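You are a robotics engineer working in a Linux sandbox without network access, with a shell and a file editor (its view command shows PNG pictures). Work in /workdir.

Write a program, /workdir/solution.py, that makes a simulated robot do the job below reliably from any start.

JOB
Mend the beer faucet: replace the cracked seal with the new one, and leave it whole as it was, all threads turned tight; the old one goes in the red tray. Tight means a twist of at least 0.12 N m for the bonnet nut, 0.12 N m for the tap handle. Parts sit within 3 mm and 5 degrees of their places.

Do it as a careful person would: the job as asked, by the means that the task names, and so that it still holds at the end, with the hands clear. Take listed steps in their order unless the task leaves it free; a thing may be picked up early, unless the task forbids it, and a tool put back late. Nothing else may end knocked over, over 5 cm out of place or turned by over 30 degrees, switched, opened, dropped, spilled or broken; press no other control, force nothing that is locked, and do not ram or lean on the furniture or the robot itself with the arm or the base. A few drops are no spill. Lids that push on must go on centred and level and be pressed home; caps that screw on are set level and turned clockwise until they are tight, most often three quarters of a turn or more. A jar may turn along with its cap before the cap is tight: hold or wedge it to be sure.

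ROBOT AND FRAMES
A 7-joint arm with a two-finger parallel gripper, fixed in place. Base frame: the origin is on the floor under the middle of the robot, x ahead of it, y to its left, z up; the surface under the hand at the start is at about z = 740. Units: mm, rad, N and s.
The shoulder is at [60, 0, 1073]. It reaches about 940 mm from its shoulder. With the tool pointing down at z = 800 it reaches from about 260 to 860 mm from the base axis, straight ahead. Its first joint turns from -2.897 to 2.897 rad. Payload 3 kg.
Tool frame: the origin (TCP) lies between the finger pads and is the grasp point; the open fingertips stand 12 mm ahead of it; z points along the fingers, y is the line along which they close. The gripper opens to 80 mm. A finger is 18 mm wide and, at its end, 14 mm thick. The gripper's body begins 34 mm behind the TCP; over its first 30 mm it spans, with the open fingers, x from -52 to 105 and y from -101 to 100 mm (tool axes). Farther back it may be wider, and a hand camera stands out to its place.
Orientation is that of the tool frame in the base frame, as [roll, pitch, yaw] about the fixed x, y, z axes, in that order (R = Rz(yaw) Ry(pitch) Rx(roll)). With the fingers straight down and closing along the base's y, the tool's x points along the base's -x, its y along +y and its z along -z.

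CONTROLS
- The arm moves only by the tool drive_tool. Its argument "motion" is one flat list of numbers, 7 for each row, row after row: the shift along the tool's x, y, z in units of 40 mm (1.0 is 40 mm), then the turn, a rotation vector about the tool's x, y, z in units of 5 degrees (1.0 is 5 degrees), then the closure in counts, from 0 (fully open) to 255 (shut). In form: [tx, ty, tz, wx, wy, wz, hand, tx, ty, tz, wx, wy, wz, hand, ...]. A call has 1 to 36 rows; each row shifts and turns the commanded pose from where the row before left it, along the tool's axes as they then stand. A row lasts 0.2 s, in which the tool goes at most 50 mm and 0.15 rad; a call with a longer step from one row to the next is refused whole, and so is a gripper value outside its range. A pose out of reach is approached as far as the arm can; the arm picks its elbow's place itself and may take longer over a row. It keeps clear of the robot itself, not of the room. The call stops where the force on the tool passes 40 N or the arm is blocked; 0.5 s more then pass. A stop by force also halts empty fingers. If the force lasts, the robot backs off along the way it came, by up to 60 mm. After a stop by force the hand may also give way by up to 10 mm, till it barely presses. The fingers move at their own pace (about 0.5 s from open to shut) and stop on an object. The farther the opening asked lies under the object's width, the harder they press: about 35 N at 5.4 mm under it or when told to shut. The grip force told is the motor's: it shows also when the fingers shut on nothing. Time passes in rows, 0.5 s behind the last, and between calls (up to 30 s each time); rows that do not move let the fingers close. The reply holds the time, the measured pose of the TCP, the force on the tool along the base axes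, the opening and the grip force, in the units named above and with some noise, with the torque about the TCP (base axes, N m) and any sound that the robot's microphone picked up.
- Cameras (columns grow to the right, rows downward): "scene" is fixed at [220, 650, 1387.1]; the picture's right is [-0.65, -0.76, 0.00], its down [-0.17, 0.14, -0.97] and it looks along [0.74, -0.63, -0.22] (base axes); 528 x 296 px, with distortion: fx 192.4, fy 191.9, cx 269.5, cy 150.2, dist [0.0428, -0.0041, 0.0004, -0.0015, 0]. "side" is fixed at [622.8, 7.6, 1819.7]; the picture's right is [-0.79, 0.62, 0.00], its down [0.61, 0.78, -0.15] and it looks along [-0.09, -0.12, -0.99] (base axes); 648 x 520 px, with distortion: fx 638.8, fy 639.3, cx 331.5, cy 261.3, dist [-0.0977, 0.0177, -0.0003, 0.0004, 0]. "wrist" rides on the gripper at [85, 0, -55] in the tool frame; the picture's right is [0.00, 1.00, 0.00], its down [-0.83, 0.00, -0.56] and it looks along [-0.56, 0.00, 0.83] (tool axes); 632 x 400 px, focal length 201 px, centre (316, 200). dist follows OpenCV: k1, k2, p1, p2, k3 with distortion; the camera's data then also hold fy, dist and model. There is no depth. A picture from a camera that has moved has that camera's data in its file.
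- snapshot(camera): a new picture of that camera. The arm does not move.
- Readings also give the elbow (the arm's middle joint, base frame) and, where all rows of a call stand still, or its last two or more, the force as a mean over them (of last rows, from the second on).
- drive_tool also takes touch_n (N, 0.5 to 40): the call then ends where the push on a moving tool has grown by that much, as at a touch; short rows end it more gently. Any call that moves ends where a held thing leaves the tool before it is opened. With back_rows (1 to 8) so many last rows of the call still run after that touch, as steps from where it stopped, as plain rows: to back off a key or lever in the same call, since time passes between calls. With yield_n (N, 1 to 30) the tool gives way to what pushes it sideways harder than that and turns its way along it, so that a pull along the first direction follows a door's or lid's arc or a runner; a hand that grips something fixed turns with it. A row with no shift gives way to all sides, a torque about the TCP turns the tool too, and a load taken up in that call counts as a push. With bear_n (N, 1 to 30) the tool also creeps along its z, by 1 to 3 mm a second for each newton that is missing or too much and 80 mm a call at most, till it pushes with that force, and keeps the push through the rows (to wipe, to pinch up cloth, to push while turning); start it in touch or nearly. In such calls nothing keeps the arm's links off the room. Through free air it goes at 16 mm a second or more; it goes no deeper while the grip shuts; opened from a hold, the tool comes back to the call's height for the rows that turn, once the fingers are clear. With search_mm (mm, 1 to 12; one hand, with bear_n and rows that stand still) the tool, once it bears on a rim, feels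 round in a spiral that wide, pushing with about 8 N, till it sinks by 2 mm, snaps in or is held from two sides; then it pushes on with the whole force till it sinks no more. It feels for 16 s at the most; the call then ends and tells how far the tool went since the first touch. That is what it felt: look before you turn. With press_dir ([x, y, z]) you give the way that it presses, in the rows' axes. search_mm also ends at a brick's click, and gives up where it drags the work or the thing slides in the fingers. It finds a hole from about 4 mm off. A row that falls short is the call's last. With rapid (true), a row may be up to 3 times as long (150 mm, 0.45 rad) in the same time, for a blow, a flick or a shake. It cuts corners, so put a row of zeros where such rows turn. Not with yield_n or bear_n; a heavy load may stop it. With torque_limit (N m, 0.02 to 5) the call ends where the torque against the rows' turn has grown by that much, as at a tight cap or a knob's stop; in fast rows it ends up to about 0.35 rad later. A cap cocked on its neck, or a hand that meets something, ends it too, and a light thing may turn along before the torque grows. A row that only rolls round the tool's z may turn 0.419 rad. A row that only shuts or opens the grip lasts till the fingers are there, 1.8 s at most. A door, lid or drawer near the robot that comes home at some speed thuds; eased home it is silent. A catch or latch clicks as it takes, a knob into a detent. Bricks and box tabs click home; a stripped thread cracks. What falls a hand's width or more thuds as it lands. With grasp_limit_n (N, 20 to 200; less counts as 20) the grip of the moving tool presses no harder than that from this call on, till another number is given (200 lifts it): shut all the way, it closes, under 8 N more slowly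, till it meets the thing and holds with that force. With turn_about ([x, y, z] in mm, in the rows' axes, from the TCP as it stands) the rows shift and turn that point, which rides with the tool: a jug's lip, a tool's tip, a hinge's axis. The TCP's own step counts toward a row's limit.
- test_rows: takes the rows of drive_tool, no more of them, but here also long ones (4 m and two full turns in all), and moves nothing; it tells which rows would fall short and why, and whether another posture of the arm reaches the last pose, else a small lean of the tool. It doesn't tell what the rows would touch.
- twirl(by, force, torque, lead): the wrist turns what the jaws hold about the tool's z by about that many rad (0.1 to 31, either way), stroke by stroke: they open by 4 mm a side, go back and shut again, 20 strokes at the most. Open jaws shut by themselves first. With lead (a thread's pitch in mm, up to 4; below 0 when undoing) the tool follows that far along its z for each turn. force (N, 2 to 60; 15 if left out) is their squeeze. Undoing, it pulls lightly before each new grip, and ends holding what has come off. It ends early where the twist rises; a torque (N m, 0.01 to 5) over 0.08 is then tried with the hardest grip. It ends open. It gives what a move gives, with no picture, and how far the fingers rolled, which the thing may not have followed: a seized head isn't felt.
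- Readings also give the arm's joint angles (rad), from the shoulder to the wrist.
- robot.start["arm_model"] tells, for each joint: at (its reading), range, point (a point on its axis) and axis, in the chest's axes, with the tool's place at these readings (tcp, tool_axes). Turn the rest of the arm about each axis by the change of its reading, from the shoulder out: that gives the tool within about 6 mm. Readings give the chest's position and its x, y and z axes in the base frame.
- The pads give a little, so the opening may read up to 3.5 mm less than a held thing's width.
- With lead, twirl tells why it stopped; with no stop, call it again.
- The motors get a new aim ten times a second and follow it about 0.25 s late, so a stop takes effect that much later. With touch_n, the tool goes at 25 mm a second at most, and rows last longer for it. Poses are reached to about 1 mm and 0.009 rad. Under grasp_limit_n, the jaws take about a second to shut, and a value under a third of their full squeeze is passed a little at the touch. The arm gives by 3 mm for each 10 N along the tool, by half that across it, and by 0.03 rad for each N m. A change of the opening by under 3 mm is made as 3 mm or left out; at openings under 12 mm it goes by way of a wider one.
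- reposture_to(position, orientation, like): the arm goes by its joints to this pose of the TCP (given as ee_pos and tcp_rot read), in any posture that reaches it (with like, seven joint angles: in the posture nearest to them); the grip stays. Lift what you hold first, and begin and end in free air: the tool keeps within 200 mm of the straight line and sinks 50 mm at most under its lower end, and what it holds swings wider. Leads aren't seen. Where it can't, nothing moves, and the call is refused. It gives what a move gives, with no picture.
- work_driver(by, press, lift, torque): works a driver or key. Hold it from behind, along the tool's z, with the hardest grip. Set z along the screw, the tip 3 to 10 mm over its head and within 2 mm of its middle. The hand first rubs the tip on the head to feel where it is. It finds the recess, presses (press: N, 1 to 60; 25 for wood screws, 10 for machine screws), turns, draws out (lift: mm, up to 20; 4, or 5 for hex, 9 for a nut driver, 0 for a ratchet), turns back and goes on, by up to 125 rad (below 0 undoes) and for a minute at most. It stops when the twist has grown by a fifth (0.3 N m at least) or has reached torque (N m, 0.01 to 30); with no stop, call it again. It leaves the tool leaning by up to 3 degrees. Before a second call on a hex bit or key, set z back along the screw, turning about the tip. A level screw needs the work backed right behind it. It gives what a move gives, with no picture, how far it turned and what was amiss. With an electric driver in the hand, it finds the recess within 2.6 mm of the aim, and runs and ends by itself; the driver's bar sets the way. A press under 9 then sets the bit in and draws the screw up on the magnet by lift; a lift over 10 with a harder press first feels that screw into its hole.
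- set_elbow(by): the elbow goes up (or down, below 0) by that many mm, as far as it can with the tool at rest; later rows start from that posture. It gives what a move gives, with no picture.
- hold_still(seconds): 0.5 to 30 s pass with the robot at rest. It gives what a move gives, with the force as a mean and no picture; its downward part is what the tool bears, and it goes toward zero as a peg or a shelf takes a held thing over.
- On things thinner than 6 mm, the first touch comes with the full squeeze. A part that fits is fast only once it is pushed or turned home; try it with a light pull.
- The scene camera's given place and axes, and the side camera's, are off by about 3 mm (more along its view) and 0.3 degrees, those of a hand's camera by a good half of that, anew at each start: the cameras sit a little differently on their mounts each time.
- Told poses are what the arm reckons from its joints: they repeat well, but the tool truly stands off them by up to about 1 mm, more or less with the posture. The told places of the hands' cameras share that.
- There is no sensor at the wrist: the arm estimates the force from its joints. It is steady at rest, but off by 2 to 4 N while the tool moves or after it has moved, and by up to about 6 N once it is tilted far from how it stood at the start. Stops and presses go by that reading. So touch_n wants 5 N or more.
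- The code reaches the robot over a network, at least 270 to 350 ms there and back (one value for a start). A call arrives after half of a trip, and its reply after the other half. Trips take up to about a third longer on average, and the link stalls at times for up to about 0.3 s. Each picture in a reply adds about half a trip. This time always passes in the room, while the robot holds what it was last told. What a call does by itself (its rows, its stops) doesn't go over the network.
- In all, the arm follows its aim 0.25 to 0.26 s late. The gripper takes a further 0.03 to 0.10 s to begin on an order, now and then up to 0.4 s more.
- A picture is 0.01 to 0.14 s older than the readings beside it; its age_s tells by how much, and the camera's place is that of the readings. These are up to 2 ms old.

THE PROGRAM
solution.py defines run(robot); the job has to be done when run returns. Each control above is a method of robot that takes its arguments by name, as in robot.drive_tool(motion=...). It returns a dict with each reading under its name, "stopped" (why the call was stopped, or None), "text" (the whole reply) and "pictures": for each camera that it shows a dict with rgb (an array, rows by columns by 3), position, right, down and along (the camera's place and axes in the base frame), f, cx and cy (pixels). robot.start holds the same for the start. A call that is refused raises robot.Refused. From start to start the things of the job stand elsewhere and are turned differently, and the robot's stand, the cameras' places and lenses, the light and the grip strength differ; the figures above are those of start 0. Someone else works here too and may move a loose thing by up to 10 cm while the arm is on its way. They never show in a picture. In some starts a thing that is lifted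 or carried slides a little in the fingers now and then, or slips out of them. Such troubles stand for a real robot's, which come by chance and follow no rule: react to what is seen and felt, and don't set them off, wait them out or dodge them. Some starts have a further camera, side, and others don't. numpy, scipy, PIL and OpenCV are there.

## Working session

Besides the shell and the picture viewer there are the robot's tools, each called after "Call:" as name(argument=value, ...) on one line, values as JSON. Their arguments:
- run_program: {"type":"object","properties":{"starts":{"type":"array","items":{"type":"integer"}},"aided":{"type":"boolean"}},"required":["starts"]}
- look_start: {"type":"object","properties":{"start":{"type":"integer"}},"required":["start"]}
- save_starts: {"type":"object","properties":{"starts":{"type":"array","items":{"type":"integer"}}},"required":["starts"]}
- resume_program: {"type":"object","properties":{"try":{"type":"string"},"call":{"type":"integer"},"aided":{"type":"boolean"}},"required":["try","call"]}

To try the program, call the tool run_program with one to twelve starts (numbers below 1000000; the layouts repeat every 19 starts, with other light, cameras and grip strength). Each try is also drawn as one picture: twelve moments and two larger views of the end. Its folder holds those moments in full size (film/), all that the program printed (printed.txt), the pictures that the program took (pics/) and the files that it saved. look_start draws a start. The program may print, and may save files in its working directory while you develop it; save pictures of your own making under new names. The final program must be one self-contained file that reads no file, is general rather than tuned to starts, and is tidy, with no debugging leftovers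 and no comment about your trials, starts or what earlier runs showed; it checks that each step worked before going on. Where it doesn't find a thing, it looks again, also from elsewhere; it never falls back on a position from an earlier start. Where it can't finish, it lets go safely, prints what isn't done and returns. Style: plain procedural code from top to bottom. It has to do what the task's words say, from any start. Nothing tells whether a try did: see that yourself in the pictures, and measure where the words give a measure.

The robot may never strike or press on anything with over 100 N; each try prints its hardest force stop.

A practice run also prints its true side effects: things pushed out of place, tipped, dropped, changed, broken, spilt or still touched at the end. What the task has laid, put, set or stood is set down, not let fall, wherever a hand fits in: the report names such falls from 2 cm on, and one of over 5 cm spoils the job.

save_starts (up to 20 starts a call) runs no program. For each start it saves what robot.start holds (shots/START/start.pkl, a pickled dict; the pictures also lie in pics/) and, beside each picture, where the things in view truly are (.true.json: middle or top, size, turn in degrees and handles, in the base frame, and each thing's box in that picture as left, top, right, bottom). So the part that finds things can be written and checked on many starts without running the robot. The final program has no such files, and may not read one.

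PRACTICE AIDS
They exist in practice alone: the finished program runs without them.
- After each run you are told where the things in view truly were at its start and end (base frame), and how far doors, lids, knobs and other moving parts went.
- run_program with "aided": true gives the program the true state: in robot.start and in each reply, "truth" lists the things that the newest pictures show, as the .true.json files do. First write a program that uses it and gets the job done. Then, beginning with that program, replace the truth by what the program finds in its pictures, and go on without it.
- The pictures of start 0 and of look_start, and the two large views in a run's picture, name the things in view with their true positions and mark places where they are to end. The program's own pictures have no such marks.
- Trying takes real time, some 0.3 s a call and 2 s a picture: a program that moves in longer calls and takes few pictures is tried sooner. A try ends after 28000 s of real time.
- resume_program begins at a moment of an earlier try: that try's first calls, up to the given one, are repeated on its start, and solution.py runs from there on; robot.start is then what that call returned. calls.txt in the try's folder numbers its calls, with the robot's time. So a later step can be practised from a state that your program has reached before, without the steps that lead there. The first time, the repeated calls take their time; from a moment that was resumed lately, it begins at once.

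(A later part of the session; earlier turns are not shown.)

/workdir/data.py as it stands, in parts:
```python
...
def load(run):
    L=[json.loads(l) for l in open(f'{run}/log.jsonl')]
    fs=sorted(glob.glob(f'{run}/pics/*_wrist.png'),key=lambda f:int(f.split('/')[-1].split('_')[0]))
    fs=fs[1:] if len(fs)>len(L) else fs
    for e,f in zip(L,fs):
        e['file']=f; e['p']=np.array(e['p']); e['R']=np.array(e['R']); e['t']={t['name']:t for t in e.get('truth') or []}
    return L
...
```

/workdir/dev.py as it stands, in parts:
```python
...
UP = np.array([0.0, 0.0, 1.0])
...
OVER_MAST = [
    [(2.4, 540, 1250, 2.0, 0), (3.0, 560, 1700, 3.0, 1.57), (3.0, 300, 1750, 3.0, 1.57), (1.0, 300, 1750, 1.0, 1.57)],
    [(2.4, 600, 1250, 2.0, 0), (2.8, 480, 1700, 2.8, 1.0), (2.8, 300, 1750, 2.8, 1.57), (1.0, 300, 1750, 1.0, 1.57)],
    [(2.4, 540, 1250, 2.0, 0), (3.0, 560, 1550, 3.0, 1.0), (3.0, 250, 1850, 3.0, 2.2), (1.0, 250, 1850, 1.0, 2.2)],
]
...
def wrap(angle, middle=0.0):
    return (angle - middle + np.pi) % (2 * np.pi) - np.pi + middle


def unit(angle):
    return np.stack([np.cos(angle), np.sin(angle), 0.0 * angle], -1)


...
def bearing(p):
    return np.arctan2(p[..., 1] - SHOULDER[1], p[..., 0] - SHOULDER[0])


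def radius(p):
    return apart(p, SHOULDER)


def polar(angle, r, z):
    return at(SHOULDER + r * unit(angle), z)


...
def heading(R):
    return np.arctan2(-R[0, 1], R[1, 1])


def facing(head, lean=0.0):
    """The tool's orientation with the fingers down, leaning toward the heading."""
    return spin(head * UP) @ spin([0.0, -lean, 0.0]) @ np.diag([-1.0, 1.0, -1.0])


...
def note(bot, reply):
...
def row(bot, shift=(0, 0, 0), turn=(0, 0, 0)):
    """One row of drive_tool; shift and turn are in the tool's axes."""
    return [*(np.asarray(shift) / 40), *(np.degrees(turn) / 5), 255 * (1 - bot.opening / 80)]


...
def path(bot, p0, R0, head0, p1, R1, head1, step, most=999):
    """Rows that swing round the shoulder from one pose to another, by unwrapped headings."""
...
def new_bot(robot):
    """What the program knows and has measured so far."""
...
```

```bash
cd /workdir && sed -n 850,1260p dev.py
```

```text
        head, bot.lean, offset = hand_pose(bot, part, guess, part.grip)
        R = facing(head, bot.lean)
        bot.opening = part.width + 22
        state, foot, way, view = examine(bot, part, guess, R)
        log("  inspected", state, foot, way)  #DEV
        if state == "upright":
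            return foot, R, offset, view
        if state is None:
            say("no match at hover", part.name)  #DEV
            false_leads.append(guess)
        else:
            print(f"The {part.name} has fallen over; standing it up.")
            tip_over(bot, part, on_ground(bot, foot, part), way)
            withdraw(bot, HIGH)
    raise Trouble(f"the {part.name} does not stand upright")


def pick(bot, part):
    """Takes a part from the bench."""
    foot, R, offset, view = hover_over(bot, part)
    to_grip = offset + part.height / 2 * UP - (part.grip - part.height / 2) * R[:, 2]
    bot.opening = part.width + (16 if part.pitch else 6)
    bot.bumps.append((foot, heading(R)))
    ready = foot + to_grip - (part.height - part.grip + TIP + 5) * (R[:, 2] if part.pitch else -UP)
    approach(bot, ready, R)
    settle(bot, ready, R)
    if part.pitch:
        approach(bot, foot + to_grip, R)
    else:
        # A seal is so flat that the fingertips are first set on the ground beside it.
        reach = TIP * np.cos(bot.lean) + FINGER / 2 * np.sin(bot.lean)
        lower(bot, BENCH + reach - 4, 6, 1)
        level = bot.p[2] - reach
        say("level", part.name, level - foot[2], 0)  #DEV
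        if abs(level - foot[2]) > 3:
            foot = onto_plane(view, project(view, foot + part.height * UP), level + part.height)
        foot, to_grip = at(foot, level), at(to_grip, reach + 1.5)
    settle(bot, foot + to_grip, R)
    grasp(bot, part)
    bot.bumps.pop()
    bot.in_hand = bot.R.T @ (foot - bot.p) * [1, 0, 1]
    look(bot, "gripped")  #DEV
    move(bot, bot.p + 25 * UP - 40 * at(R[:, 2], 0), step=10)


def set_down(bot, foot, head):
    """Lowers the held part until it stands at the foot given, and lets go of it there."""
    part = bot.held
    R = facing(head, bot.lean)
    goal = foot - R @ bot.in_hand
    slack = 14 + part.height / 3
    transit(bot, at(goal, bot.p[2]), R)
    approach(bot, goal + (slack + 4) * UP, R)
    touched = lower(bot, goal[2] - 8)
    log("  set", part.name, bot.p - goal, touched)  #DEV
    if not touched or bot.p[2] > goal[2] + slack:
        raise Trouble(f"the {part.name} found no footing")
    rise(bot, foot[2] + TIP + 2.2)      # fingertips that rest on the ground would catch as they open
    jaws(bot, part.width + 20)
    bot.places[part.name] = foot


def choose_place(bot, poses):
    """A free place for the held part, checked from above, and a heading that has room there."""
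    bot.places.pop(bot.held.name, None)
    seen = []
    for _ in range(5):
        options = list(islice(free_places(bot, bot.held, poses), 150))
        for place, head in options:
            if any(apart(place, looked_at) < 25 for looked_at in seen):
                log("  spot", place, head - bearing(place))  #DEV
                return place, head
        seen.append(options[0][0] if options else bot.axis + 170 * unit(bot.front + 2 + 0.6 * len(seen)))
        look_down_on(bot, seen[-1], "spot")
    raise Trouble(f"there is no room for the {bot.held.name}")


def park(bot):
    """Stands the held part on a free stretch of the bench."""
    part = bot.held
    place, head = choose_place(bot, [(part.grip, bot.lean), (part.grip, 0.0)])
    set_down(bot, place, head)
    rise(bot, place[2] + part.height + HOVER, 15)
    look(bot, "set")  #DEV


def swing(part, top_ahead):
    """The hand's poses (height, lean) in which it grips a fallen part and lets go of it turned up.

    The handle is swung all the way; a short part falls the rest of the way by itself."""
    grip = part.width / 2 + 7
    angle = np.pi / 2 if part is HANDLE else FORWARD - BACKWARD
    first, second = (BACKWARD, BACKWARD + angle) if top_ahead else (FORWARD, FORWARD - angle)
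    return [(grip, first), (max(0.8 * part.height, grip), second)]


def move_into_open(bot, part, place, way):
    """Lays a fallen part where there is room to tip it over."""
    grip = part.width / 2 + 4
    head, bot.lean, offset = hand_pose(bot, part, place, grip, way)
    top_ahead = way is None or np.cos(head - way) > 0
    R, goal = facing(head, bot.lean), place + offset + grip * UP
    bot.opening = part.width + 16
    move(bot, at(goal - 200 * R[:, 2], bot.p[2]), R)
    bot.bumps.append((place, head))
    approach(bot, goal - 16 * R[:, 2], R)
    if move(bot, goal, step=2, touch_n=6) or bot.p[2] > goal[2] + 1.5:
        move(bot, bot.p + 2 * UP)
    grasp(bot, part, slack=11)
    bot.bumps.pop()
    bot.in_hand = bot.R.T @ (place - bot.p)
    move(bot, bot.p + 25 * UP - 40 * at(R[:, 2], 0), step=10)
    place, head = choose_place(bot, [(grip, bot.lean)] + swing(part, top_ahead))
    set_down(bot, place, head)
    bot.way = head if top_ahead else head + np.pi
    look(bot, "laid")  #DEV


def tip_over(bot, part, place, way):
    """Turns a fallen part a quarter turn toward upright, or first moves it to where that can be done.

    way is the heading from its foot to its top, or None if it is upside down."""
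    rate = gauge(bot, part)
    ahead = bearing(place) + TURNS if way is None else np.array([way])
    choices = [(rating, head, swing(part, top_ahead)) for top_ahead, headings in ((True, ahead), (False, ahead + np.pi))
               for rating, head in zip(rate(place, headings, swing(part, top_ahead)), headings)]
    rating, head, ((grip, first), (height, second)) = max(choices)
    log("  swing", rating, wrap(head - bearing(place), 0.9), first)  #DEV
    if rating < 8 or np.ptp(levels_round(bot, place, part, 26)) or room(~bot.bench)[cell_of(place)] < 55:
        move_into_open(bot, part, place, way)
        return
    bot.opening = part.width + 24
    move(bot, at(place, bot.p[2]), facing(head))
    bot.bumps.append((place, head))
    approach(bot, place + 90 * UP, facing(head))
    approach(bot, place + (grip + 25) * UP, facing(head, first))
    approach(bot, place + grip * UP, facing(head, first))
    grasp(bot, part)
    bot.bumps.pop()
    look(bot, "leaned")  #DEV
    rise(bot, place[2] + height + 20)
    move(bot, bot.p, facing(head, second))
    look(bot, "swung")  #DEV
    lower(bot, place[2] + grip - 12)
    jaws(bot, part.width + 24)
    look(bot, "tipped")  #DEV
    bot.way = head + np.pi * (second < first)


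def tray_middle(bot):
    """The middle of the red tray's floor as the ground map has it, or None."""
    tray = convex(largest(ndimage.binary_closing((bot.ground == TRAY) & bot.bench)))
    return at(CELLS[tray].mean(0), BENCH + LEVELS[TRAY]) if 75 ** 2 < tray.sum() * CELL ** 2 < 150 ** 2 else None


def find_tray(bot):
    middle = tray_middle(bot)
    for turn in (np.pi, -2.0, 2.0, np.pi, -1.6, 1.6):
        place = bot.axis + 220 * unit(bot.front + turn) if middle is None else middle
        look_down_on(bot, place, "tray")
        middle = tray_middle(bot)
        if middle is not None and apart(middle, place) < 25:
            return middle
    raise Trouble("the red tray was not found")


# ---------------------------------------------------------------- work on the faucet

def shift_axis(bot, point, slack=0.0):
    """Brings the faucet's reckoned place within the slack of a point, along the line in which the fingers close."""
    line = at(bot.R[:, 1], 0)
    offset = (point - bot.axis) @ line
    bot.axis = bot.axis + line * (offset - np.clip(offset, -slack, slack))
    if slack: log("  drawn", offset)  #DEV


def sight_handle(bot):
    """Measures the faucet's place anew by the handle, and tells whether the handle is on it."""
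    bot.opening = 80
    transit(bot, at(bot.axis, HANDLE.seat + HANDLE.height + HOVER), facing(bot.front))
    found, match = fit(look(bot, "handle"), HANDLE, at(bot.axis, HANDLE.seat))
    if match > 0.6:
        shift_axis(bot, found)      # only sideways, since a handle that sits high seems shifted along the view
    return match > 0.35


def feel_top(bot, part, force=6):
    """The height of the part's top on the faucet, by the fingertips; None if it is not there."""
    if not (part is HANDLE and sight_handle(bot)):
        sight_stem(bot)
        if part is HANDLE:
            return None
    top = part.seat + part.height + TIP
    bot.opening = 13
    settle(bot, at(bot.axis, max(top + 19, STEM_TOP + TIP + 4)), facing(bot.front))
    lower(bot, top + 4, 8, 3)
    if not lower(bot, top - 4, force, 0.8):
        return None
    height = bot.p[2] - TIP
    move(bot, at(bot.axis, bot.p[2] + 6))
    say("top", part.name, height - part.seat - part.height)  #DEV
    return height


def unscrew(bot, part, top):
    """Turns the part left, stroke by stroke, until it follows a lift. Gives how high it came."""
    for _ in range(18):
        jaws(bot, part.width + 16)
        drive(bot, roll_rows(bot, ROLL_RIGHT))
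        settle(bot, at(bot.axis, top - part.height + part.grip), facing(heading(bot.R)))
        grasp(bot, part)
        start = bot.roll
        drive(bot, roll_rows(bot, ROLL_LEFT))
        top += part.pitch * (start - bot.roll) / (2 * np.pi)
        before = bot.p[2]
        drive(bot, [row(bot, (0, 0, -2))] * 2)
        log("  stroke", top, "rise", bot.p[2] - before)  #DEV
        if bot.p[2] - before > 2.0:
            return top
        drive(bot, [row(bot, (0, 0, 4))])
    raise Trouble(f"the {part.name} does not come off")


def screw(bot, part, travel):
    """Turns the part right, stroke by stroke, until the torque stops two strokes in a row."""
    stopped_before = False
    while travel > -3 * part.pitch:
        jaws(bot, part.width + 14)
        drive(bot, roll_rows(bot, ROLL_LEFT))
        move(bot, at(bot.axis, part.seat + part.grip + max(travel, 0)), facing(heading(bot.R)))
        grasp(bot, part)
        shift_axis(bot, bot.p, 1.0)     # the closing fingers draw the hand to where the part is
        drive(bot, [row(bot, (0, 0, 1))])
        start = bot.roll
        stopped = drive(bot, roll_rows(bot, ROLL_RIGHT), torque_limit=0.3 if travel > -0.5 else 0.24)
        travel -= part.pitch * max(bot.roll - start, 0.3) / (2 * np.pi)
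        log("  stroke", travel, stopped)  #DEV
        if stopped and stopped_before and bot.roll - start < 0.8:
            say("tight", part.name, travel)  #DEV
            return
        stopped_before = stopped
    raise Trouble(f"the {part.name} does not turn tight")


def take_off(bot, part, top):
    """Frees the part whose top was felt at that height, and lifts it off the stem."""
    bot.tops.setdefault(part.seat, top)
    if part.pitch:
        bot.travel.setdefault(part.name, unscrew(bot, part, top) - bot.tops[part.seat])
    else:
        jaws(bot, part.width + 18)
        settle(bot, at(bot.axis, max(top - part.height, part.seat) + part.grip), facing(bot.front))
        grasp(bot, part)
    bot.in_hand, bot.lean = part.grip * UP, 0.0
    rise(bot, carry_height(part), 7)


def slide_on(bot, part):
    """Lowers the held part over the stem as far as it goes without turning."""
    R = facing(bearing(bot.axis) if bot.lean else bot.front, bot.lean)
    over = at(bot.axis, STEM_TOP) - R @ bot.in_hand
    depth = STEM_TOP - part.seat - bot.travel.get(part.name, 0)
    move(bot, at(bot.p - 80 * at(bot.R[:, 2], 0), carry_height(part)))
    transit(bot, at(over, carry_height(part)), R)
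    look(bot, "over stem")  #DEV
    for _ in range(3):
        if not lower(bot, over[2] + 9, 8, 3):
            settle(bot, over + 9 * UP, R)
            for searches in range(2):
                touched = lower(bot, over[2] - depth - 7, 7)
                say("slide", part.name, bot.p[2] - over[2] + depth, touched)  #DEV
                if touched and bot.p[2] < over[2] - depth + 0.38 * depth + 1:
                    return
                if not touched or searches or bot.p[2] > over[2] + 4:
                    break
                drive(bot, [row(bot)] * 10, bear_n=8, search_mm=5, press_dir=list(-bot.R[2]))
                if apart(bot.p, over) > 5.5:
                    break       # it has sunk beside the stem
        # It may have slid down in the fingers: setting its rim on the stem's top tells how far.
        rise(bot, max(bot.p[2] + depth, over[2]) + 5, 7)
        move(bot, at(over + part.rim * unit(heading(R)), bot.p[2]))
        if lower(bot, over[2] - 5, 6):
            say("slid", part.name, bot.p[2] - over[2])  #DEV
            over[2] = bot.p[2]
            bot.in_hand = R.T @ (at(bot.axis, STEM_TOP) - over)
        rise(bot, over[2] + 12, 7)
        move(bot, at(over, bot.p[2]))
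    raise Trouble(f"the {part.name} does not go onto the stem")


# ---------------------------------------------------------------- the job

def remove(bot, part):
    top = feel_top(bot, part)
    if top is not None:
        take_off(bot, part, top)
        if part.pitch:
            park(bot)
    elif part.seat not in bot.tops:
        raise Trouble(f"the {part.name} was not felt on the faucet")
    elif part.pitch:
        hover_over(bot, part)       # it has slipped out on the way, so see that it stands on the bench


def lay_in_tray(bot, part):
    if bot.held is None:
        pick(bot, part)
    middle = find_tray(bot)
    set_down(bot, middle, hand_pose(bot, part, middle, part.grip, leans=[bot.lean])[0])
    rise(bot, BENCH + 110)
    if fit(look(bot, "in tray"), part, middle, 25)[1] < 0.6:
        raise Trouble(f"the {part.name} was not seen in the tray")


def put_on(bot, part):
    top = feel_top(bot, part)
    if top is None:
        pick(bot, part)
        slide_on(bot, part)
        del bot.places[part.name]
    if part.pitch:
        screw(bot, part, bot.travel[part.name] if top is None else top - bot.tops[part.seat])
    jaws(bot, part.width + 18)
    top = feel_top(bot, part)
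    if top is not None and top > bot.tops[part.seat] + 1.5 and not part.pitch:
        feel_top(bot, part, force=20)
        top = feel_top(bot, part)
    if top is None:
        raise Trouble(f"the {part.name} is not on the faucet")
    if top > bot.tops[part.seat] + 1.5:
        take_off(bot, part, top)
        raise Trouble(f"the {part.name} did not go all the way home")


def clear_hand(bot):
    """Empties the hand and takes it up: a loose part is stood on the bench, a fast one let go."""
    if bot.in_hand is not None:
        rise(bot, carry_height(bot.held), 10)
        park(bot)
    elif bot.p[2] < HIGH:
        jaws(bot, min(bot.width + 16, 80))
    withdraw(bot, HIGH)


def stand_back(bot):
    if bot.held:
        clear_hand(bot)
    rise(bot, HIGH + 60)


def attempt(bot, words, step, arguments):
    """Tries a step up to five times, with the hand cleared after each failure."""
    for failures in range(6):
        try:
            if failures:
                clear_hand(bot)
            if failures < 5:
                step(bot, *arguments)
                return True
        except (Trouble, bot.robot.Refused) as trouble:
            print(f"Trying to {words}: {trouble}.")
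            log("## TROUBLE", trouble)  #DEV
    return False


def new_bot(robot):
    """What the program knows and has measured so far."""
    return Record(
        robot=robot,
        n=0,  #DEV
        opening=80,             # the opening asked of the fingers
        held=None,              # the part between them
        in_hand=None,           # its foot in the tool's axes, if it is loose
        lean=0.0,               # the hand's lean in which it is upright
        lens=np.zeros(3),       # the error of the wrist camera's told place, in the tool's axes
        bench_colour=None,
        places={},              # where each loose part was last seen or left
        tops={},                # the height of each part's top on the whole faucet, by its seat
        travel={},              # how far each thread had to be undone
        bumps=[],               # places and headings at which the hand has failed
        way=0.0)                # the heading toward which a part was last tipped


def run(robot):
    bot = new_bot(robot)
    note(bot, robot.start)
    steps = [("find the faucet", find_faucet, ()),
             ("take off the tap handle", remove, (HANDLE,)),
             ("take off the bonnet nut", remove, (NUT,)),
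             ("take off the cracked seal", remove, (OLD_SEAL,)),
             ("lay the cracked seal in the red tray", lay_in_tray, (OLD_SEAL,)),
             ("fit the new seal", put_on, (NEW_SEAL,)),
             ("screw the bonnet nut tight", put_on, (NUT,)),
             ("screw the tap handle tight", put_on, (HANDLE,))]
    undone = []
    for number, (words, step, arguments) in enumerate(steps):
        if not attempt(bot, words, step, arguments):
            undone.append(words)
            if step is not lay_in_tray:
                undone += [later for later, _, _ in steps[number + 1:]]
                break
    attempt(bot, "take the hand clear", stand_back, ())
    look(bot, "done")  #DEV
    print("Not done: " + "; ".join(undone) if undone else "The faucet is mended.")
```

View /workdir/runs/066_start527/pics/000_scene.png

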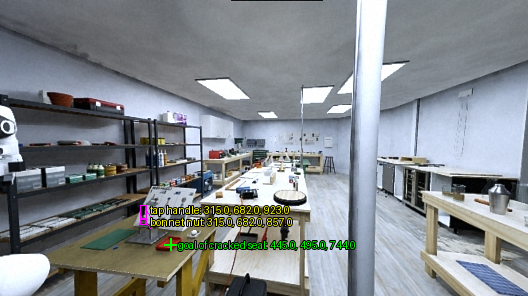

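View /workdir/runs/066_start527/pics/000_wrist.png

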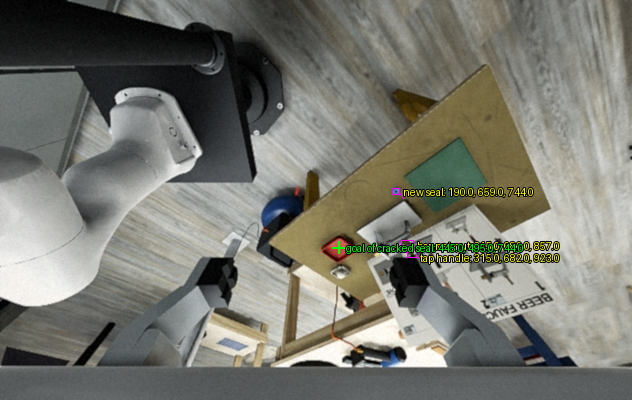

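View /workdir/runs/066_start527/pics/000_side.png

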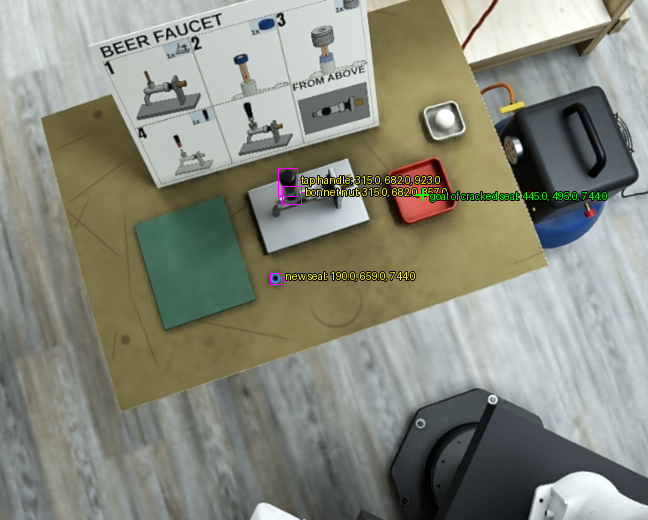

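```bash
cd /workdir && cat runs/066_start527/printed.txt | cut -c1-420; cat runs/066_start527/pics/000_wrist.json; cat runs/066_start527/pics/000_scene.json; ls shots | wc -l; python3 - <<'E'
import pickle,glob,numpy as np
L=[]
for f in glob.glob('shots/*/start.pkl'):
    s=pickle.load(open(f,'rb'))
    p=np.array(s['ee_pos']);b=np.arctan2(p[1],p[0]-60)
    L.append((b,int(f.split('/')[1]),p,np.round(s['joint angles'],2),s['tcp_rot'],np.round(s['pictures']['scene']['position'])))
L.sort(key=lambda x:x[0])
for l in L: print(round(l[0],2),*l[1:])
E
```

```text
{"position": [-138.9, 409.8, 1281.1], "right": [-0.0005, 1.0, -0.0006], "down": [0.827, 0.0007, 0.5622], "along": [0.5622, -0.0002, -0.827], "f": 201.4, "cx": 316.0, "cy": 200.0, "age_s": 0.035}{"position": [400.0, -650.0, 1387.1], "right": [0.8209, -0.5711, 0.0], "down": [-0.0332, -0.0478, -0.9983], "along": [0.5701, 0.8195, -0.0582], "f": 155.9, "cx": 269.5, "cy": 150.2, "fy": 155.5, "dist": [0.0428, -0.0041, 0.0004, -0.0015, 0], "model": "radial", "age_s": 0.114}78
-0.0 114 [ 552.4   -0.  1190.3] [-0.   -0.22  0.    2.01  0.    1.35 -0.  ] [3.141, 0.0, -3.142] [  50. -650. 1387.]
0.12 0 [ 488.5   51.  1246.5] [ 0.05 -0.39  0.06  2.03  0.02  1.5   0.1 ] [3.142, 0.0, -3.141] [ 220.  650. 1387.]
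0.15 113 [ 371.6   48.1 1140.4] [ 0.23 -0.79 -0.06  2.59 -0.04  1.34  0.2 ] [-3.142, 0.0, 3.141] [  50. -500. 1387.]
0.26 8 [ 400.8   90.2 1159.1] [ 0.21 -0.66  0.04  2.46  0.03  1.34  0.23] [-3.141, 0.002, 3.14] [  50.  500. 1387.]
0.26 11 [ 407.5   92.1 1205.8] [ 0.15 -0.63  0.08  2.32  0.05  1.45  0.21] [3.141, 0.0, 3.141] [  50.  650. 1387.]
0.33 108 [ 396.5  114.7 1163.3] [ 0.27 -0.65  0.04  2.44  0.03  1.35  0.3 ] [3.141, 0.0, -3.142] [ 220.  650. 1387.]
0.33 110 [ 437.   130.7 1187. ] [ 0.27 -0.51  0.05  2.28  0.02  1.37  0.31] [-3.141, 0.0, 3.14] [ 220.  650. 1547.]
0.37 1921 [ 465.   156.8 1142.1] [ 0.34 -0.39  0.03  2.29  0.01  1.24  0.36] [-3.142, 0.0, 3.141] [ 400. -500. 1547.]
0.43 103 [ 443.   176.1 1188.2] [ 0.39 -0.44  0.04  2.22  0.02  1.36  0.42] [-3.141, 0.0, 3.141] [  50.  650. 1547.]
0.49 1914 [ 403.9  183.  1212.7] [ 0.4  -0.54  0.07  2.23  0.03  1.44  0.46] [-3.141, 0.0, 3.141] [ 220. -650. 1547.]
0.49 1974 [ 380.8  172.9 1140.9] [ 0.44 -0.62  0.04  2.48  0.03  1.28  0.47] [3.142, -0.002, 3.14] [ 400. -650. 1547.]
0.5 1955 [ 429.7  200.5 1148. ] [ 0.47 -0.44  0.02  2.32  0.01  1.26  0.49] [-3.141, 0.0, 3.141] [  50.  500. 1387.]
0.55 117 [ 477.2  254.3 1170.7] [ 0.53 -0.23  0.02  2.07  0.    1.3   0.54] [3.141, 0.0, 3.142] [ 220. -500. 1387.]
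0.58 1917 [ 414.8  230.5 1248.9] [ 0.49 -0.42  0.07  2.05  0.03  1.52  0.55] [-3.14, 0.0, -3.141] [ 220. -650. 1547.]
0.59 1944 [ 479.3  278.  1175.1] [ 0.58 -0.19  0.01  2.01  0.    1.32  0.58] [-3.141, 0.0, -3.142] [ 220. -500. 1547.]
0.61 18 [ 355.7  205.5 1145.1] [ 0.57 -0.63  0.03  2.48  0.02  1.3   0.59] [3.14, 0.0, -3.141] [  50. -500. 1547.]
0.64 12 [ 402.5  252.7 1220.5] [ 0.56 -0.42  0.06  2.12  0.02  1.44  0.61] [-3.142, 0.003, -3.14] [  50.  500. 1547.]
0.65 16 [ 424.1  279.4 1232. ] [ 0.62 -0.32  0.03  2.    0.01  1.46  0.65] [-3.141, 0.0, 3.142] [  50.  650. 1387.]
0.67 1 [ 355.7  233.8 1169.6] [ 0.63 -0.58  0.04  2.38  0.02  1.34  0.65] [-3.142, 0.0, 3.142] [ 220. -500. 1547.]
0.67 9 [ 410.6  279.8 1167.7] [ 0.64 -0.35  0.03  2.19  0.01  1.3   0.66] [-3.141, 0.0, 3.141] [ 220. -500. 1547.]
0.69 1960 [ 364.3  249.9 1203.9] [ 0.62 -0.52  0.05  2.25  0.03  1.42  0.66] [-3.141, 0.0, -3.141] [ 400. -500. 1547.]
0.74 106 [ 370.9  282.3 1163.1] [ 0.72 -0.44  0.02  2.28  0.01  1.3   0.73] [-3.142, 0.0, 3.14] [  50.  650. 1387.]
0.76 1939 [ 346.8  271.5 1163. ] [ 0.7  -0.52  0.04  2.35  0.02  1.31  0.74] [-3.141, 0.0, -3.141] [ 220. -500. 1547.]
0.76 14 [ 390.1  315.2 1233.6] [ 0.72 -0.32  0.04  2.    0.01  1.47  0.75] [-3.14, -0.002, -3.142] [  50.  500. 1547.]
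0.78 1909 [ 384.7  320.8 1183.3] [ 0.74 -0.33  0.03  2.13  0.01  1.34  0.77] [3.142, 0.0, 3.141] [  50. -500. 1547.]
0.8 15 [ 371.3  319.  1179.7] [ 0.77 -0.36  0.02  2.17  0.01  1.33  0.79] [3.141, 0.0, 3.14] [  50.  650. 1547.]
0.83 111 [ 328.1  295.6 1237.9] [ 0.74 -0.5   0.07  2.14  0.03  1.5   0.8 ] [3.14, 0.0, 3.142] [  50. -500. 1547.]
0.87 104 [ 334.9  327.2 1228.6] [ 0.83 -0.41  0.03  2.09  0.01  1.46  0.86] [-3.142, 0.0, -3.141] [  50. -650. 1547.]
0.87 107 [ 274.5  255.5 1184.9] [ 1.05 -0.73 -0.13  2.43 -0.09  1.43  0.96] [-3.14, 0.001, -3.14] [  50.  500. 1547.]
0.89 1967 [ 339.2  341.5 1154. ] [ 0.86 -0.37  0.03  2.25  0.01  1.27  0.88] [3.141, 0.0, -3.141] [ 220. -650. 1547.]
0.89 13 [ 378.1  389.7 1225.2] [ 0.87 -0.18  0.02  1.88  0.    1.44  0.88] [-3.141, 0.0, 3.142] [ 220.  500. 1387.]
0.89 1901 [ 321.9  325.3 1171.7] [ 0.86 -0.45  0.03  2.27  0.01  1.32  0.88] [-3.141, 0.0, -3.141] [ 220. -500. 1547.]
0.89 100 [ 329.1  334.8 1168.8] [ 0.86 -0.41  0.03  2.24  0.01  1.31  0.88] [3.141, 0.0, 3.141] [  50.  650. 1387.]
0.9 1922 [ 311.2  316.5 1223.1] [ 0.8  -0.49  0.08  2.17  0.04  1.46  0.86] [-3.141, 0.0, -3.142] [ 400. -500. 1547.]
0.97 1929 [ 349.6  420.2 1198.2] [ 0.96 -0.16  0.01  1.93  0.    1.38  0.96] [3.141, 0.0, 3.142] [ 220. -500. 1547.]
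1.03 1940 [ 330.8  449.1 1193.2] [ 1.01 -0.12  0.01  1.89  0.    1.37  1.03] [-3.142, 0.0, 3.141] [ 220. -500. 1547.]
1.04 109 [ 297.   402.  1171.5] [ 1.01 -0.3   0.02  2.13  0.01  1.31  1.03] [-3.141, 0.0, -3.141] [ 220. -650. 1547.]
1.05 1923 [ 321.8  453.7 1240.6] [ 1.03 -0.11  0.02  1.76  0.    1.49  1.04] [3.141, 0.0, 3.142] [  50.  500. 1387.]
1.1 1904 [ 250.2  374.3 1197.5] [ 1.11 -0.44 -0.01  2.2  -0.    1.39  1.1 ] [-3.14, 0.0, -3.141] [  50.  500. 1387.]
1.17 5 [ 255.1  457.3 1225.9] [ 1.14 -0.2   0.03  1.9   0.    1.45  1.16] [-3.141, 0.0, -3.141] [ 400.  650. 1547.]
1.17 1902 [ 267.1  491.8 1167.5] [ 1.17 -0.09  0.    1.92  0.    1.31  1.17] [-3.14, -0.002, 3.142] [ 400. -650. 1547.]
1.21 1966 [ 248.7  496.6 1216.4] [ 1.19 -0.1   0.02  1.81  0.    1.43  1.21] [3.14, -0.002, 3.142] [ 401. -498. 1545.]
1.23 1958 [ 189.   367.  1248.8] [ 1.28 -0.52 -0.04  2.13 -0.02  1.53  1.25] [-3.141, 0.002, 3.14] [ 400. -650. 1547.]
1.29 17 [ 175.9  403.5 1139.2] [ 1.28 -0.43  0.01  2.34  0.    1.24  1.29] [-3.14, 0.0, 3.141] [ 400. -500. 1547.]
1.29 1961 [ 209.1  519.3 1210. ] [ 1.29 -0.07  0.    1.79  0.    1.42  1.29] [3.141, 0.0, -3.141] [ 220. -500. 1547.]
1.29 1963 [ 208.1  519.7 1224.5] [ 1.28 -0.07  0.01  1.75  0.    1.46  1.29] [-3.142, 0.0, -3.141] [ 400. -500. 1387.]
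1.35 1925 [ 173.   492.9 1156.7] [ 1.34 -0.18  0.01  2.05  0.    1.27  1.34] [-3.141, 0.0, 3.142] [ 400. -500. 1547.]
1.35 102 [ 169.2  487.7 1219.9] [ 1.32 -0.19  0.03  1.9   0.01  1.43  1.35] [-3.14, -0.002, -3.141] [ 400. -650. 1547.]
1.38 1928 [ 142.7  429.9 1190.2] [ 1.34 -0.39  0.04  2.17  0.01  1.36  1.37] [-3.142, 0.0, -3.142] [ 400. -650. 1547.]
1.4 7 [ 148.3  519.9 1225.2] [ 1.35 -0.11  0.05  1.8   0.    1.45  1.4 ] [3.139, 0.0, 3.14] [ 400. -650. 1387.]
1.4 1936 [ 124.4  380.3 1241.5] [ 1.27 -0.54  0.1   2.16  0.05  1.52  1.35] [3.141, 0.0, 3.141] [ 400. -500. 1387.]
1.43 116 [ 121.8  451.9 1177.7] [ 1.3  -0.33  0.12  2.15  0.04  1.32  1.4 ] [-3.14, 0.0, 3.142] [ 400. -650. 1547.]
1.44 4 [ 109.6  378.3 1234.1] [ 1.3  -0.56  0.1   2.19  0.05  1.5   1.39] [3.141, 0.0, -3.141] [ 220. -500. 1547.]
1.44 115 [ 127.8  534.8 1228. ] [ 1.38 -0.07  0.06  1.75  0.    1.46  1.44] [3.14, 0.0, -3.14] [ 400. -650. 1387.]
1.45 1942 [ 118.6  495.1 1150.4] [ 1.27 -0.2   0.17  2.08  0.03  1.25  1.43] [3.141, 0.0, -3.141] [ 400. -650. 1547.]
1.5 6 [  90.3  431.2 1155.8] [ 1.21 -0.42  0.25  2.27  0.1   1.28  1.41] [3.14, 0.0, -3.142] [ 400. -650. 1387.]
1.51 1926 [  86.8  412.8 1233.6] [ 1.2  -0.47  0.24  2.12  0.11  1.48  1.4 ] [3.14, 0.002, -3.141] [ 400. -500. 1547.]
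1.51 1959 [  81.2  371.2 1233.3] [ 1.25 -0.6   0.19  2.21  0.11  1.52  1.4 ] [-3.14, 0.0, -3.142] [ 400. -500. 1387.]
1.52 1910 [  86.  470. 1233.] [ 1.18 -0.29  0.29  1.96  0.08  1.47  1.44] [3.142, 0.0, -3.141] [ 398. -499. 1546.]
1.56 10 [  66.2  485.1 1166.3] [ 1.02 -0.27  0.48  2.09  0.13  1.3   1.45] [-3.141, 0.0, 3.141] [ 400. -650. 1547.]
1.61 1947 [  46.   379.4 1216.6] [ 1.12 -0.61  0.36  2.24  0.2   1.48  1.4 ] [-3.142, 0.0, -3.142] [ 400. -500. 1547.]
1.7 1971 [7.0000e-01 4.4700e+02 1.2488e+03] [ 0.78 -0.48  0.71  1.96  0.31  1.56  1.43] [3.138, -0.002, 3.141] [ 220. -500. 1387.]
1.7 1945 [   4.3  418.1 1150.5] [ 1.21 -0.48  0.42  2.3   0.19  1.28  1.53] [3.142, 0.002, -3.14] [ 220. -500. 1387.]
1.75 1920 [ -29.   484.1 1197.7] [ 0.88 -0.32  0.76  1.98  0.22  1.4   1.57] [-3.14, 0.0, -3.14] [ 400. -650. 1547.]
1.76 118 [ -24.9  447.5 1146.6] [ 1.26 -0.36  0.44  2.22  0.16  1.26  1.62] [-3.142, 0.0, 3.141] [ 400. -650. 1387.]
1.77 1933 [ -48.4  525.  1188.1] [ 0.33 -0.37  1.25  1.85  0.36  1.42  1.51] [3.142, -0.002, 3.141] [ 400. -650. 1387.]
1.85 105 [ -64.7  434.5 1204.7] [ 1.33 -0.38  0.44  2.09  0.16  1.41  1.71] [3.142, 0.0, -3.14] [ 400. -500. 1387.]
1.86 2 [ -78.4  471.3 1158.8] [ 1.36 -0.25  0.45  2.09  0.11  1.28  1.77] [3.141, 0.0, -3.141] [ 400. -500. 1387.]
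1.87 1948 [ -75.3  433.2 1221.2] [ 1.34 -0.38  0.44  2.04  0.16  1.44  1.73] [3.14, -0.002, -3.14] [ 400. -500. 1547.]
1.91 101 [ -84.4  415.1 1223.1] [ 1.46 -0.41  0.36  2.07  0.14  1.45  1.78] [-3.141, 0.0, -3.14] [  50.  500. 1547.]
1.92 1952 [ -75.5  371.5 1213. ] [ 1.69 -0.52  0.18  2.22  0.09  1.44  1.83] [-3.141, 0.0, 3.142] [ 400. -500. 1387.]
1.94 1906 [-114.8  451.9 1246.8] [ 1.42 -0.26  0.44  1.87  0.11  1.5   1.84] [-3.141, 0.0, -3.14] [  50.  500. 1547.]
1.98 1941 [-148.6  480.8 1202.1] [ 1.4  -0.14  0.54  1.87  0.08  1.39  1.92] [3.14, 0.0, -3.14] [ 398. -499. 1386.]
2.06 1903 [-135.5  369.6 1249.5] [ 0.91 -0.72  0.78  2.03  0.48  1.66  1.6 ] [3.142, 0.0, 3.14] [ 400. -650. 1387.]
2.07 112 [-150.5  382.2 1250. ] [ 0.76 -0.76  0.87  1.97  0.56  1.7   1.56] [3.14, -0.002, -3.14] [  50.  500. 1547.]
2.08 1964 [-144.9  369.4 1172.1] [ 0.84 -0.84  0.9   2.21  0.62  1.54  1.52] [3.141, 0.0, 3.14] [ 400. -500. 1547.]
2.11 1907 [-161.5  373.3 1250. ] [ 0.94 -0.67  0.82  1.99  0.47  1.64  1.67] [3.14, 0.0, -3.14] [ 220. -500. 1387.]
2.18 3 [-194.3  361.4 1153.8] [ 1.24 -0.55  0.78  2.23  0.39  1.34  1.85] [-3.141, 0.0, -3.141] [ 400. -500. 1547.]cat: runs/066_start527/printed.txt: No such file or directory
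```

```bash
cd /workdir && ls -R runs/066_start527 | head -40; ls runs | tail -30; ls runs/065_start527 2>/dev/null
```

```text
runs/066_start527:
pics

runs/066_start527/pics:
000_scene.json
000_scene.png
000_side.json
000_side.png
000_wrist.json
000_wrist.png
060_start515
061_start515
062_start600
062_start601
062_start602
062_start603
062_start604
062_start605
062_start606
062_start607
062_start608
062_start609
062_start610
062_start611
063_start603
064_start603
065_start524
065_start525
065_start526
065_start527
065_start528
065_start529
065_start530
065_start531
065_start532
065_start533
065_start534
065_start535
066_start527
067_start527
calls.txt
film
film.png
pics
printed.txt
solution.py
trace.txt
```

```bash
cd /workdir && cat runs/067_start527/printed.txt | cut -c1-900; ls runs/067_start527/film
```

```text
[1.311, -0.468, 0.417, 2.101, 0.185, 1.475, 1.67] [7.8, -64.0, 1389.0] 1.842447490939634 425.6073777556024 [ -54.2  410.  1225.9]
10 {'stopped': None, 'text': "would fall short: row 1, 2, 3, 4, 5 (row 1: the arm would meet the robot's body; short by 29.0 mm and 0.122 rad; another posture of the arm reaches the last pose)", 'would fall short': "row 1, 2, 3, 4, 5 (row 1: the arm would meet the robot's body; short by 29.0 mm and 0.122 rad; another posture of the arm reaches the last pose)", 'truth': [{'name': 'new seal', 'centre': [190.0, 659.0, 744.0], 'size': [18.0, 18.0, 8.0], 'yaw': 115.0, 'tilt': 0, 'foot_top_z': [740.0, 748.0]}, {'name': 'bonnet nut', 'centre': [315.0, 682.0, 857.0], 'size': [27.0, 27.0, 21.0], 'yaw': -45.0, 'tilt': 0, 'foot_top_z': [847.0, 868.0]}, {'name': 'tap handle', 'centre': [315.0, 682.0, 923.0
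35 {'stopped': None, 'text': "would fall short: row 1, 2, 3, 4, 5, 6, 7, 8, 9, 10, 11, 12, 13, 14, 15, 16, 17, 18, 19, 20, 21, 22, 23, 24, 25, 26, 27, 28, 29, 30, 31, 32, 33, 34, 35 (row 1: the arm would meet the robot's body; short by 27.0 mm and 0.192 rad; another posture of the arm reaches the last pose)", 'would fall short': "row 1, 2, 3, 4, 5, 6, 7, 8, 9, 10, 11, 12, 13, 14, 15, 16, 17, 18, 19, 20, 21, 22, 23, 24, 25, 26, 27, 28, 29, 30, 31, 32, 33, 34, 35 (row 1: the arm would meet the robot's body; short by 27.0 mm and 0.192 rad; another posture of the arm reaches the last pose)", 'truth': [{'name': 'new seal', 'centre': [190.0, 659.0, 744.0], 'size': [18.0, 18.0, 8.0], 'yaw': 115.0, 'ti
34 {'stopped': None, 'text': "would fall short: row 1, 2, 3, 4, 5, 6, 7, 8, 9, 10, 11, 12, 13, 14, 15, 16, 17, 18, 19, 20, 21, 22, 23, 24, 25, 26, 27, 28, 29, 30, 31, 32, 33, 34 (row 1: the arm would meet the robot's body; short by 42.0 mm and 0.279 rad; another posture of the arm reaches the last pose)", 'would fall short': "row 1, 2, 3, 4, 5, 6, 7, 8, 9, 10, 11, 12, 13, 14, 15, 16, 17, 18, 19, 20, 21, 22, 23, 24, 25, 26, 27, 28, 29, 30, 31, 32, 33, 34 (row 1: the arm would meet the robot's body; short by 42.0 mm and 0.279 rad; another posture of the arm reaches the last pose)", 'truth': [{'name': 'new seal', 'centre': [190.0, 659.0, 744.0], 'size': [18.0, 18.0, 8.0], 'yaw': 115.0, 'tilt': 0, 
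35 {'stopped': None, 'text': "would fall short: row 1, 2, 3, 4, 5, 6, 7, 8, 9, 10, 11, 12, 13, 14, 15, 16, 17, 18, 19, 20, 21, 22, 23, 24, 25, 26, 27, 28, 29, 30, 31, 32, 33, 34, 35 (row 1: the arm would meet the robot's body; short by 27.0 mm and 0.192 rad; another posture of the arm reaches the last pose)", 'would fall short': "row 1, 2, 3, 4, 5, 6, 7, 8, 9, 10, 11, 12, 13, 14, 15, 16, 17, 18, 19, 20, 21, 22, 23, 24, 25, 26, 27, 28, 29, 30, 31, 32, 33, 34, 35 (row 1: the arm would meet the robot's body; short by 27.0 mm and 0.192 rad; another posture of the arm reaches the last pose)", 'truth': [{'name': 'new seal', 'centre': [190.0, 659.0, 744.0], 'size': [18.0, 18.0, 8.0], 'yaw': 115.0, 'ti
00_0s.png
01_0s.png
02_0s.png
03_0s.png
04_0s.png
05_0s.png
06_1s.png
07_1s.png
08_1s.png
09_1s.png
10_1s.png
11_1s.png
```

View /workdir/runs/065_start527/film.png

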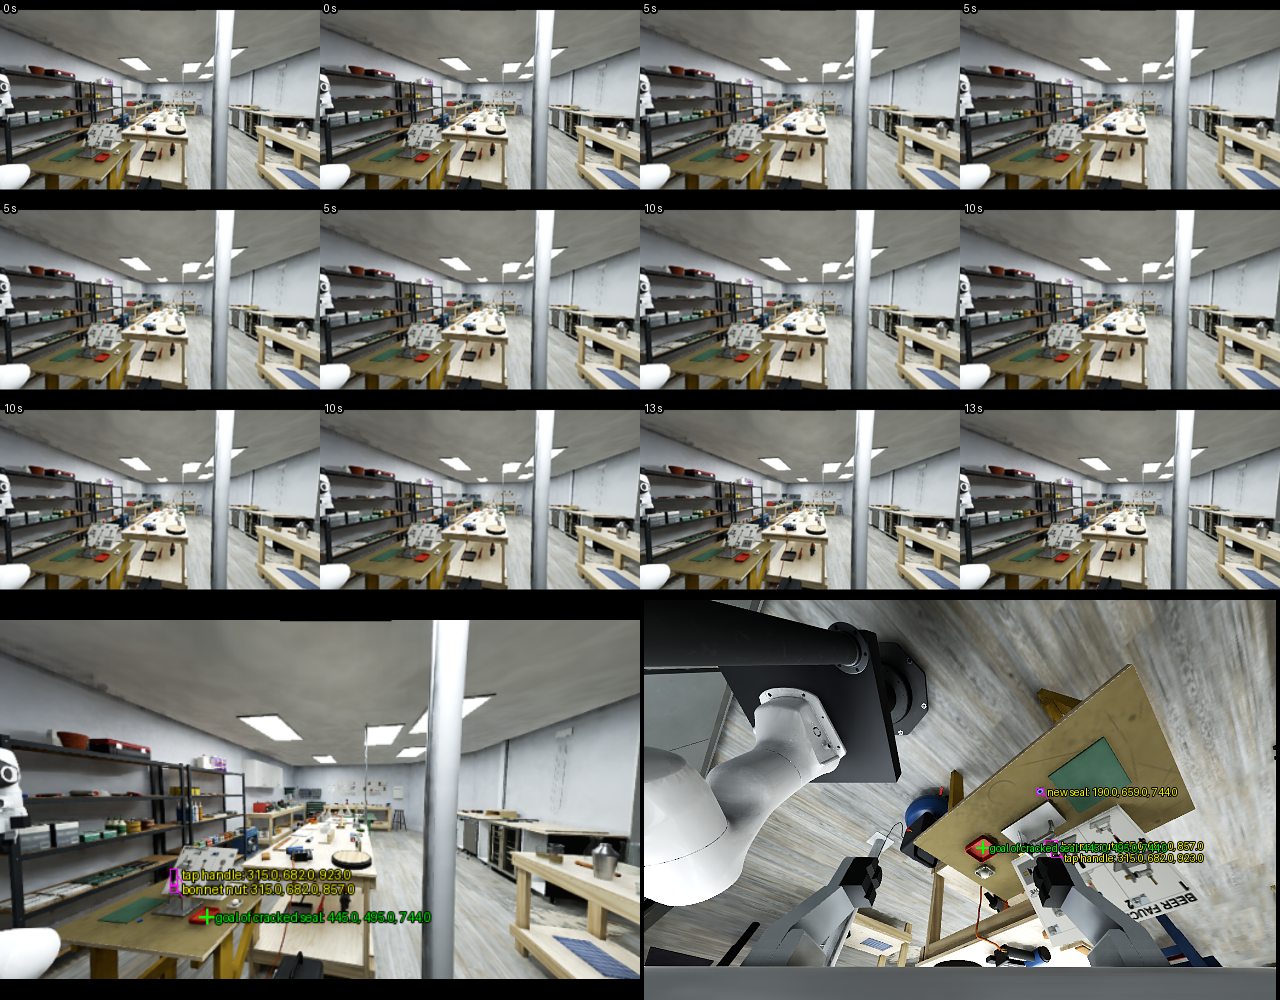

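```bash
cd /workdir && cat > solution_probe.py <<'E'
def run(robot):
    bot = new_bot(robot); note(bot, robot.start)
    print(robot.start["joint angles"], robot.start["elbow"], np.round([bearing(bot.p), radius(bot.p)], 2), bot.p)
    def t(name, rows):
        print(name, len(rows), robot.test_rows(motion=[float(x) for one in rows for x in one])["text"][:230])
    t("zero", [row(bot)])
    out = unit(bearing(bot.p)); tang = unit(bearing(bot.p) - np.pi / 2)
    for name, d in (("out", out), ("in", -out), ("right", tang), ("left", -tang), ("up", UP), ("down", -UP)):
        t(name, [row(bot, bot.R.T @ d * 25)] * 6)
    for s in (1, -1):
        t(f"roll{s}", [row(bot, turn=(0, 0, 0.14 * s))] * 6)
E
cat dev.py solution_probe.py > solution.py; rm -f trace.txt log.jsonl
```

```text
(no output)
```

Call:
run_program(starts=[527,112,409], aided=true)

```text
start 527: the program ran to its end; ended at 3 s after 9 calls; force stops 0; side effects: none; picture: runs/068_start527/film.png
truly, at the start (base frame, mm): new seal middle [190.0, 659.0, 744.0], turned 115.0 degrees; bonnet nut middle [315.0, 682.0, 857.0], turned -45.0 degrees; tap handle middle [315.0, 682.0, 923.0], turned -45.0 degrees; faucet scrap top [445.0, 495.0, 744.0], turned -45.0 degrees
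truly, at the end (base frame, mm): new seal middle [190.0, 659.0, 744.0], turned 115.0 degrees; bonnet nut middle [315.0, 682.0, 857.0], turned -45.0 degrees; tap handle middle [315.0, 682.0, 923.0], turned -45.0 degrees; faucet scrap top [445.0, 495.0, 744.0], turned -45.0 degrees
[1.311, -0.468, 0.417, 2.101, 0.185, 1.475, 1.67] [7.8, -64.0, 1389.0] [  1.84 425.61] [ -54.2  410.  1225.9]
zero 1 every row is in reach
out 6 would fall short: row 1, 2, 3, 4, 5, 6 (row 1: the arm would meet the robot's body; short by 25.0 mm and 0.0 rad; another posture of the arm reaches the last pose)
in 6 would fall short: row 5, 6 (row 5: the arm would meet the robot's body; short by 10.0 mm and 0.0 rad; another posture of the arm reaches the last pose)
right 6 would fall short: row 1, 2, 3, 4, 5, 6 (row 1: the arm would meet the robot's body; short by 24.0 mm and 0.0 rad; another posture of the arm reaches the last pose)
left 6 would fall short: row 1, 2, 3, 4, 5, 6 (row 1: the arm would meet the robot's body; short by 15.0 mm and 0.0 rad; another posture of the arm reaches the last pose)
up 6 would fall short: row 1, 2, 3, 4, 5, 6 (row 1: the arm would meet the robot's body; short by 25.0 mm and 0.0 rad; no clear posture reaches the last pose from here; it does with the tool turned by [-0.367, 0.367, 0.0] rad about the
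down 6 every row is in reach
roll1 6 would fall short: row 4, 5, 6 (row 4: the arm would meet the robot's body; short by 0.0 mm and 0.14 rad; another posture of the arm reaches the last pose)
roll-1 6 every row is in reach

start 112: the program ran to its end; ended at 4 s after 9 calls; force stops 0; side effects: none; picture: runs/068_start112/film.png
truly, at the start (base frame, mm): new seal middle [38.0, 649.0, 750.0], turned 151.0 degrees; bonnet nut middle [279.0, 647.0, 857.0], turned -45.0 degrees; tap handle middle [279.0, 647.0, 923.0], turned -45.0 degrees; faucet scrap top [410.0, 460.0, 744.0], turned -45.0 degrees
truly, at the end (base frame, mm): new seal middle [38.0, 649.0, 750.0], turned 151.0 degrees; bonnet nut middle [279.0, 647.0, 857.0], turned -45.0 degrees; tap handle middle [279.0, 647.0, 923.0], turned -45.0 degrees; faucet scrap top [410.0, 460.0, 744.0], turned -45.0 degrees
[0.764, -0.761, 0.871, 1.969, 0.562, 1.698, 1.555] [-112.9, -79.0, 1338.7] [  2.07 436.33] [-150.5  382.2 1250. ]
zero 1 every row is in reach
out 6 would fall short: row 6 (row 6: the arm would meet the robot's body; short by 6.0 mm and 0.0 rad; no clear posture reaches the last pose from here; it does with the tool turned by [-0.192, 0.192, 0.0] rad about the base axes)
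in 6 would fall short: row 3, 4, 5, 6 (row 3: the arm would meet the robot's body; short by 25.0 mm and 0.0 rad; no clear posture reaches the last pose from here; it does with the tool turned by [-0.262, 0.0, 0.0] rad about the base ax
right 6 would fall short: row 4, 5, 6 (row 4: the arm would meet the robot's body; short by 25.0 mm and 0.0 rad; no clear posture reaches the last pose from here; it does with the tool turned by [-0.262, 0.0, 0.0] rad about the base axes)
left 6 would fall short: row 2, 3, 4, 5, 6 (row 2: the arm would meet the robot's body; short by 11.0 mm and 0.0 rad; no clear posture reaches the last pose from here; it does with the tool turned by [0.192, -0.192, 0.0] rad about the ba
up 6 would fall short: row 2, 3, 4, 5, 6 (row 2: the arm would meet the robot's body; short by 25.0 mm and 0.0 rad; no clear posture reaches the last pose from here; it does with the tool turned by [0.0, -0.262, 0.0] rad about the base
down 6 every row is in reach
roll1 6 every row is in reach
roll-1 6 every row is in reach

start 409: the program ran to its end; ended at 4 s after 9 calls; force stops 0; side effects: none; picture: runs/068_start409/film.png
truly, at the start (base frame, mm): new seal middle [-9.0, 809.0, 750.0], turned -24.0 degrees; bonnet nut middle [173.0, 682.0, 857.0], turned -45.0 degrees; tap handle middle [173.0, 682.0, 923.0], turned -45.0 degrees; faucet scrap top [304.0, 495.0, 744.0], turned -45.0 degrees
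truly, at the end (base frame, mm): new seal middle [-9.0, 809.0, 750.0], turned -24.0 degrees; bonnet nut middle [173.0, 682.0, 857.0], turned -45.0 degrees; tap handle middle [173.0, 682.0, 923.0], turned -45.0 degrees; faucet scrap top [304.0, 495.0, 744.0], turned -45.0 degrees
[1.262, -0.539, 0.778, 2.25, 0.384, 1.314, 1.862] [-28.8, -88.8, 1374.0] [  2.19 442.6 ] [-196.5  360.7 1144. ]
zero 1 every row is in reach
out 6 every row is in reach
in 6 would fall short: row 2, 3, 4, 5, 6 (row 2: the arm would meet the robot's body; short by 8.0 mm and 0.0 rad; no clear posture reaches the last pose from here; it does with the tool turned by [0.0, 0.262, 0.0] rad about the base a
right 6 every row is in reach
left 6 every row is in reach
up 6 would fall short: row 5, 6 (row 5: the arm would meet the robot's body; short by 17.0 mm and 0.0 rad; no clear posture reaches the last pose from here; it does with the tool turned by [0.0, -0.524, 0.0] rad about the base axes)
down 6 every row is in reach
roll1 6 every row is in reach
roll-1 6 every row is in reach
```

```bash
cd /workdir && cat > solution_probe.py <<'E'
def run(robot):
    bot = new_bot(robot); note(bot, robot.start)
    print(robot.start["joint angles"], robot.start["elbow"], np.round([bearing(bot.p), radius(bot.p)], 2), bot.p)
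    side = float(np.clip(bearing(bot.p), -1.2, 1.2))
    h0 = wrap(heading(bot.R), bearing(bot.p) - bot.roll)
    b0, r0 = bearing(bot.p), radius(bot.p)
    routes = {"direct": []}
    for z in (1130, 1080):
        routes[f"down{z}"] = [(b0, r0, z, h0, 0)]
        routes[f"under{z}"] = [(b0, r0, z, h0, 0), (side, 500, z, side, 0)]
        routes[f"wide{z}"] = [(b0, r0, z, h0, 0), (b0, 600, z, b0 / 2, 0), (side, 600, z, side, 0)]
    for k, d in enumerate(OVER_MAST):
        routes[f"over{k}"] = d
    out = []
    for name, detour in routes.items():
        p, R, head = bot.p, bot.R, h0
        legs = []
        for angle, r, z, goal, lean in detour + [(side, 500, 1190, side, -0.2)]:
            legs.append((p, R, head, polar(angle, r, z), facing(goal, lean), goal))
            p, R, head = legs[-1][3:]
        rows = [one for leg in legs for one in path(bot, *leg, 35.0, 36 // len(legs))]
        r = bot.robot.test_rows(motion=[float(x) for one in rows for x in one])
        s = r.get("would fall short")
        if s:
            n = s.split("(")[0].replace("row", "").split(",")
            s = f"{n[0].strip()}-{n[-1].strip()}/{len(rows)}"
        out.append(f"{name}:{s or 'OK'}")
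    print(" ".join(out))
E
cat dev.py solution_probe.py > solution.py; rm -f trace.txt log.jsonl
```

```text
(no output)
```

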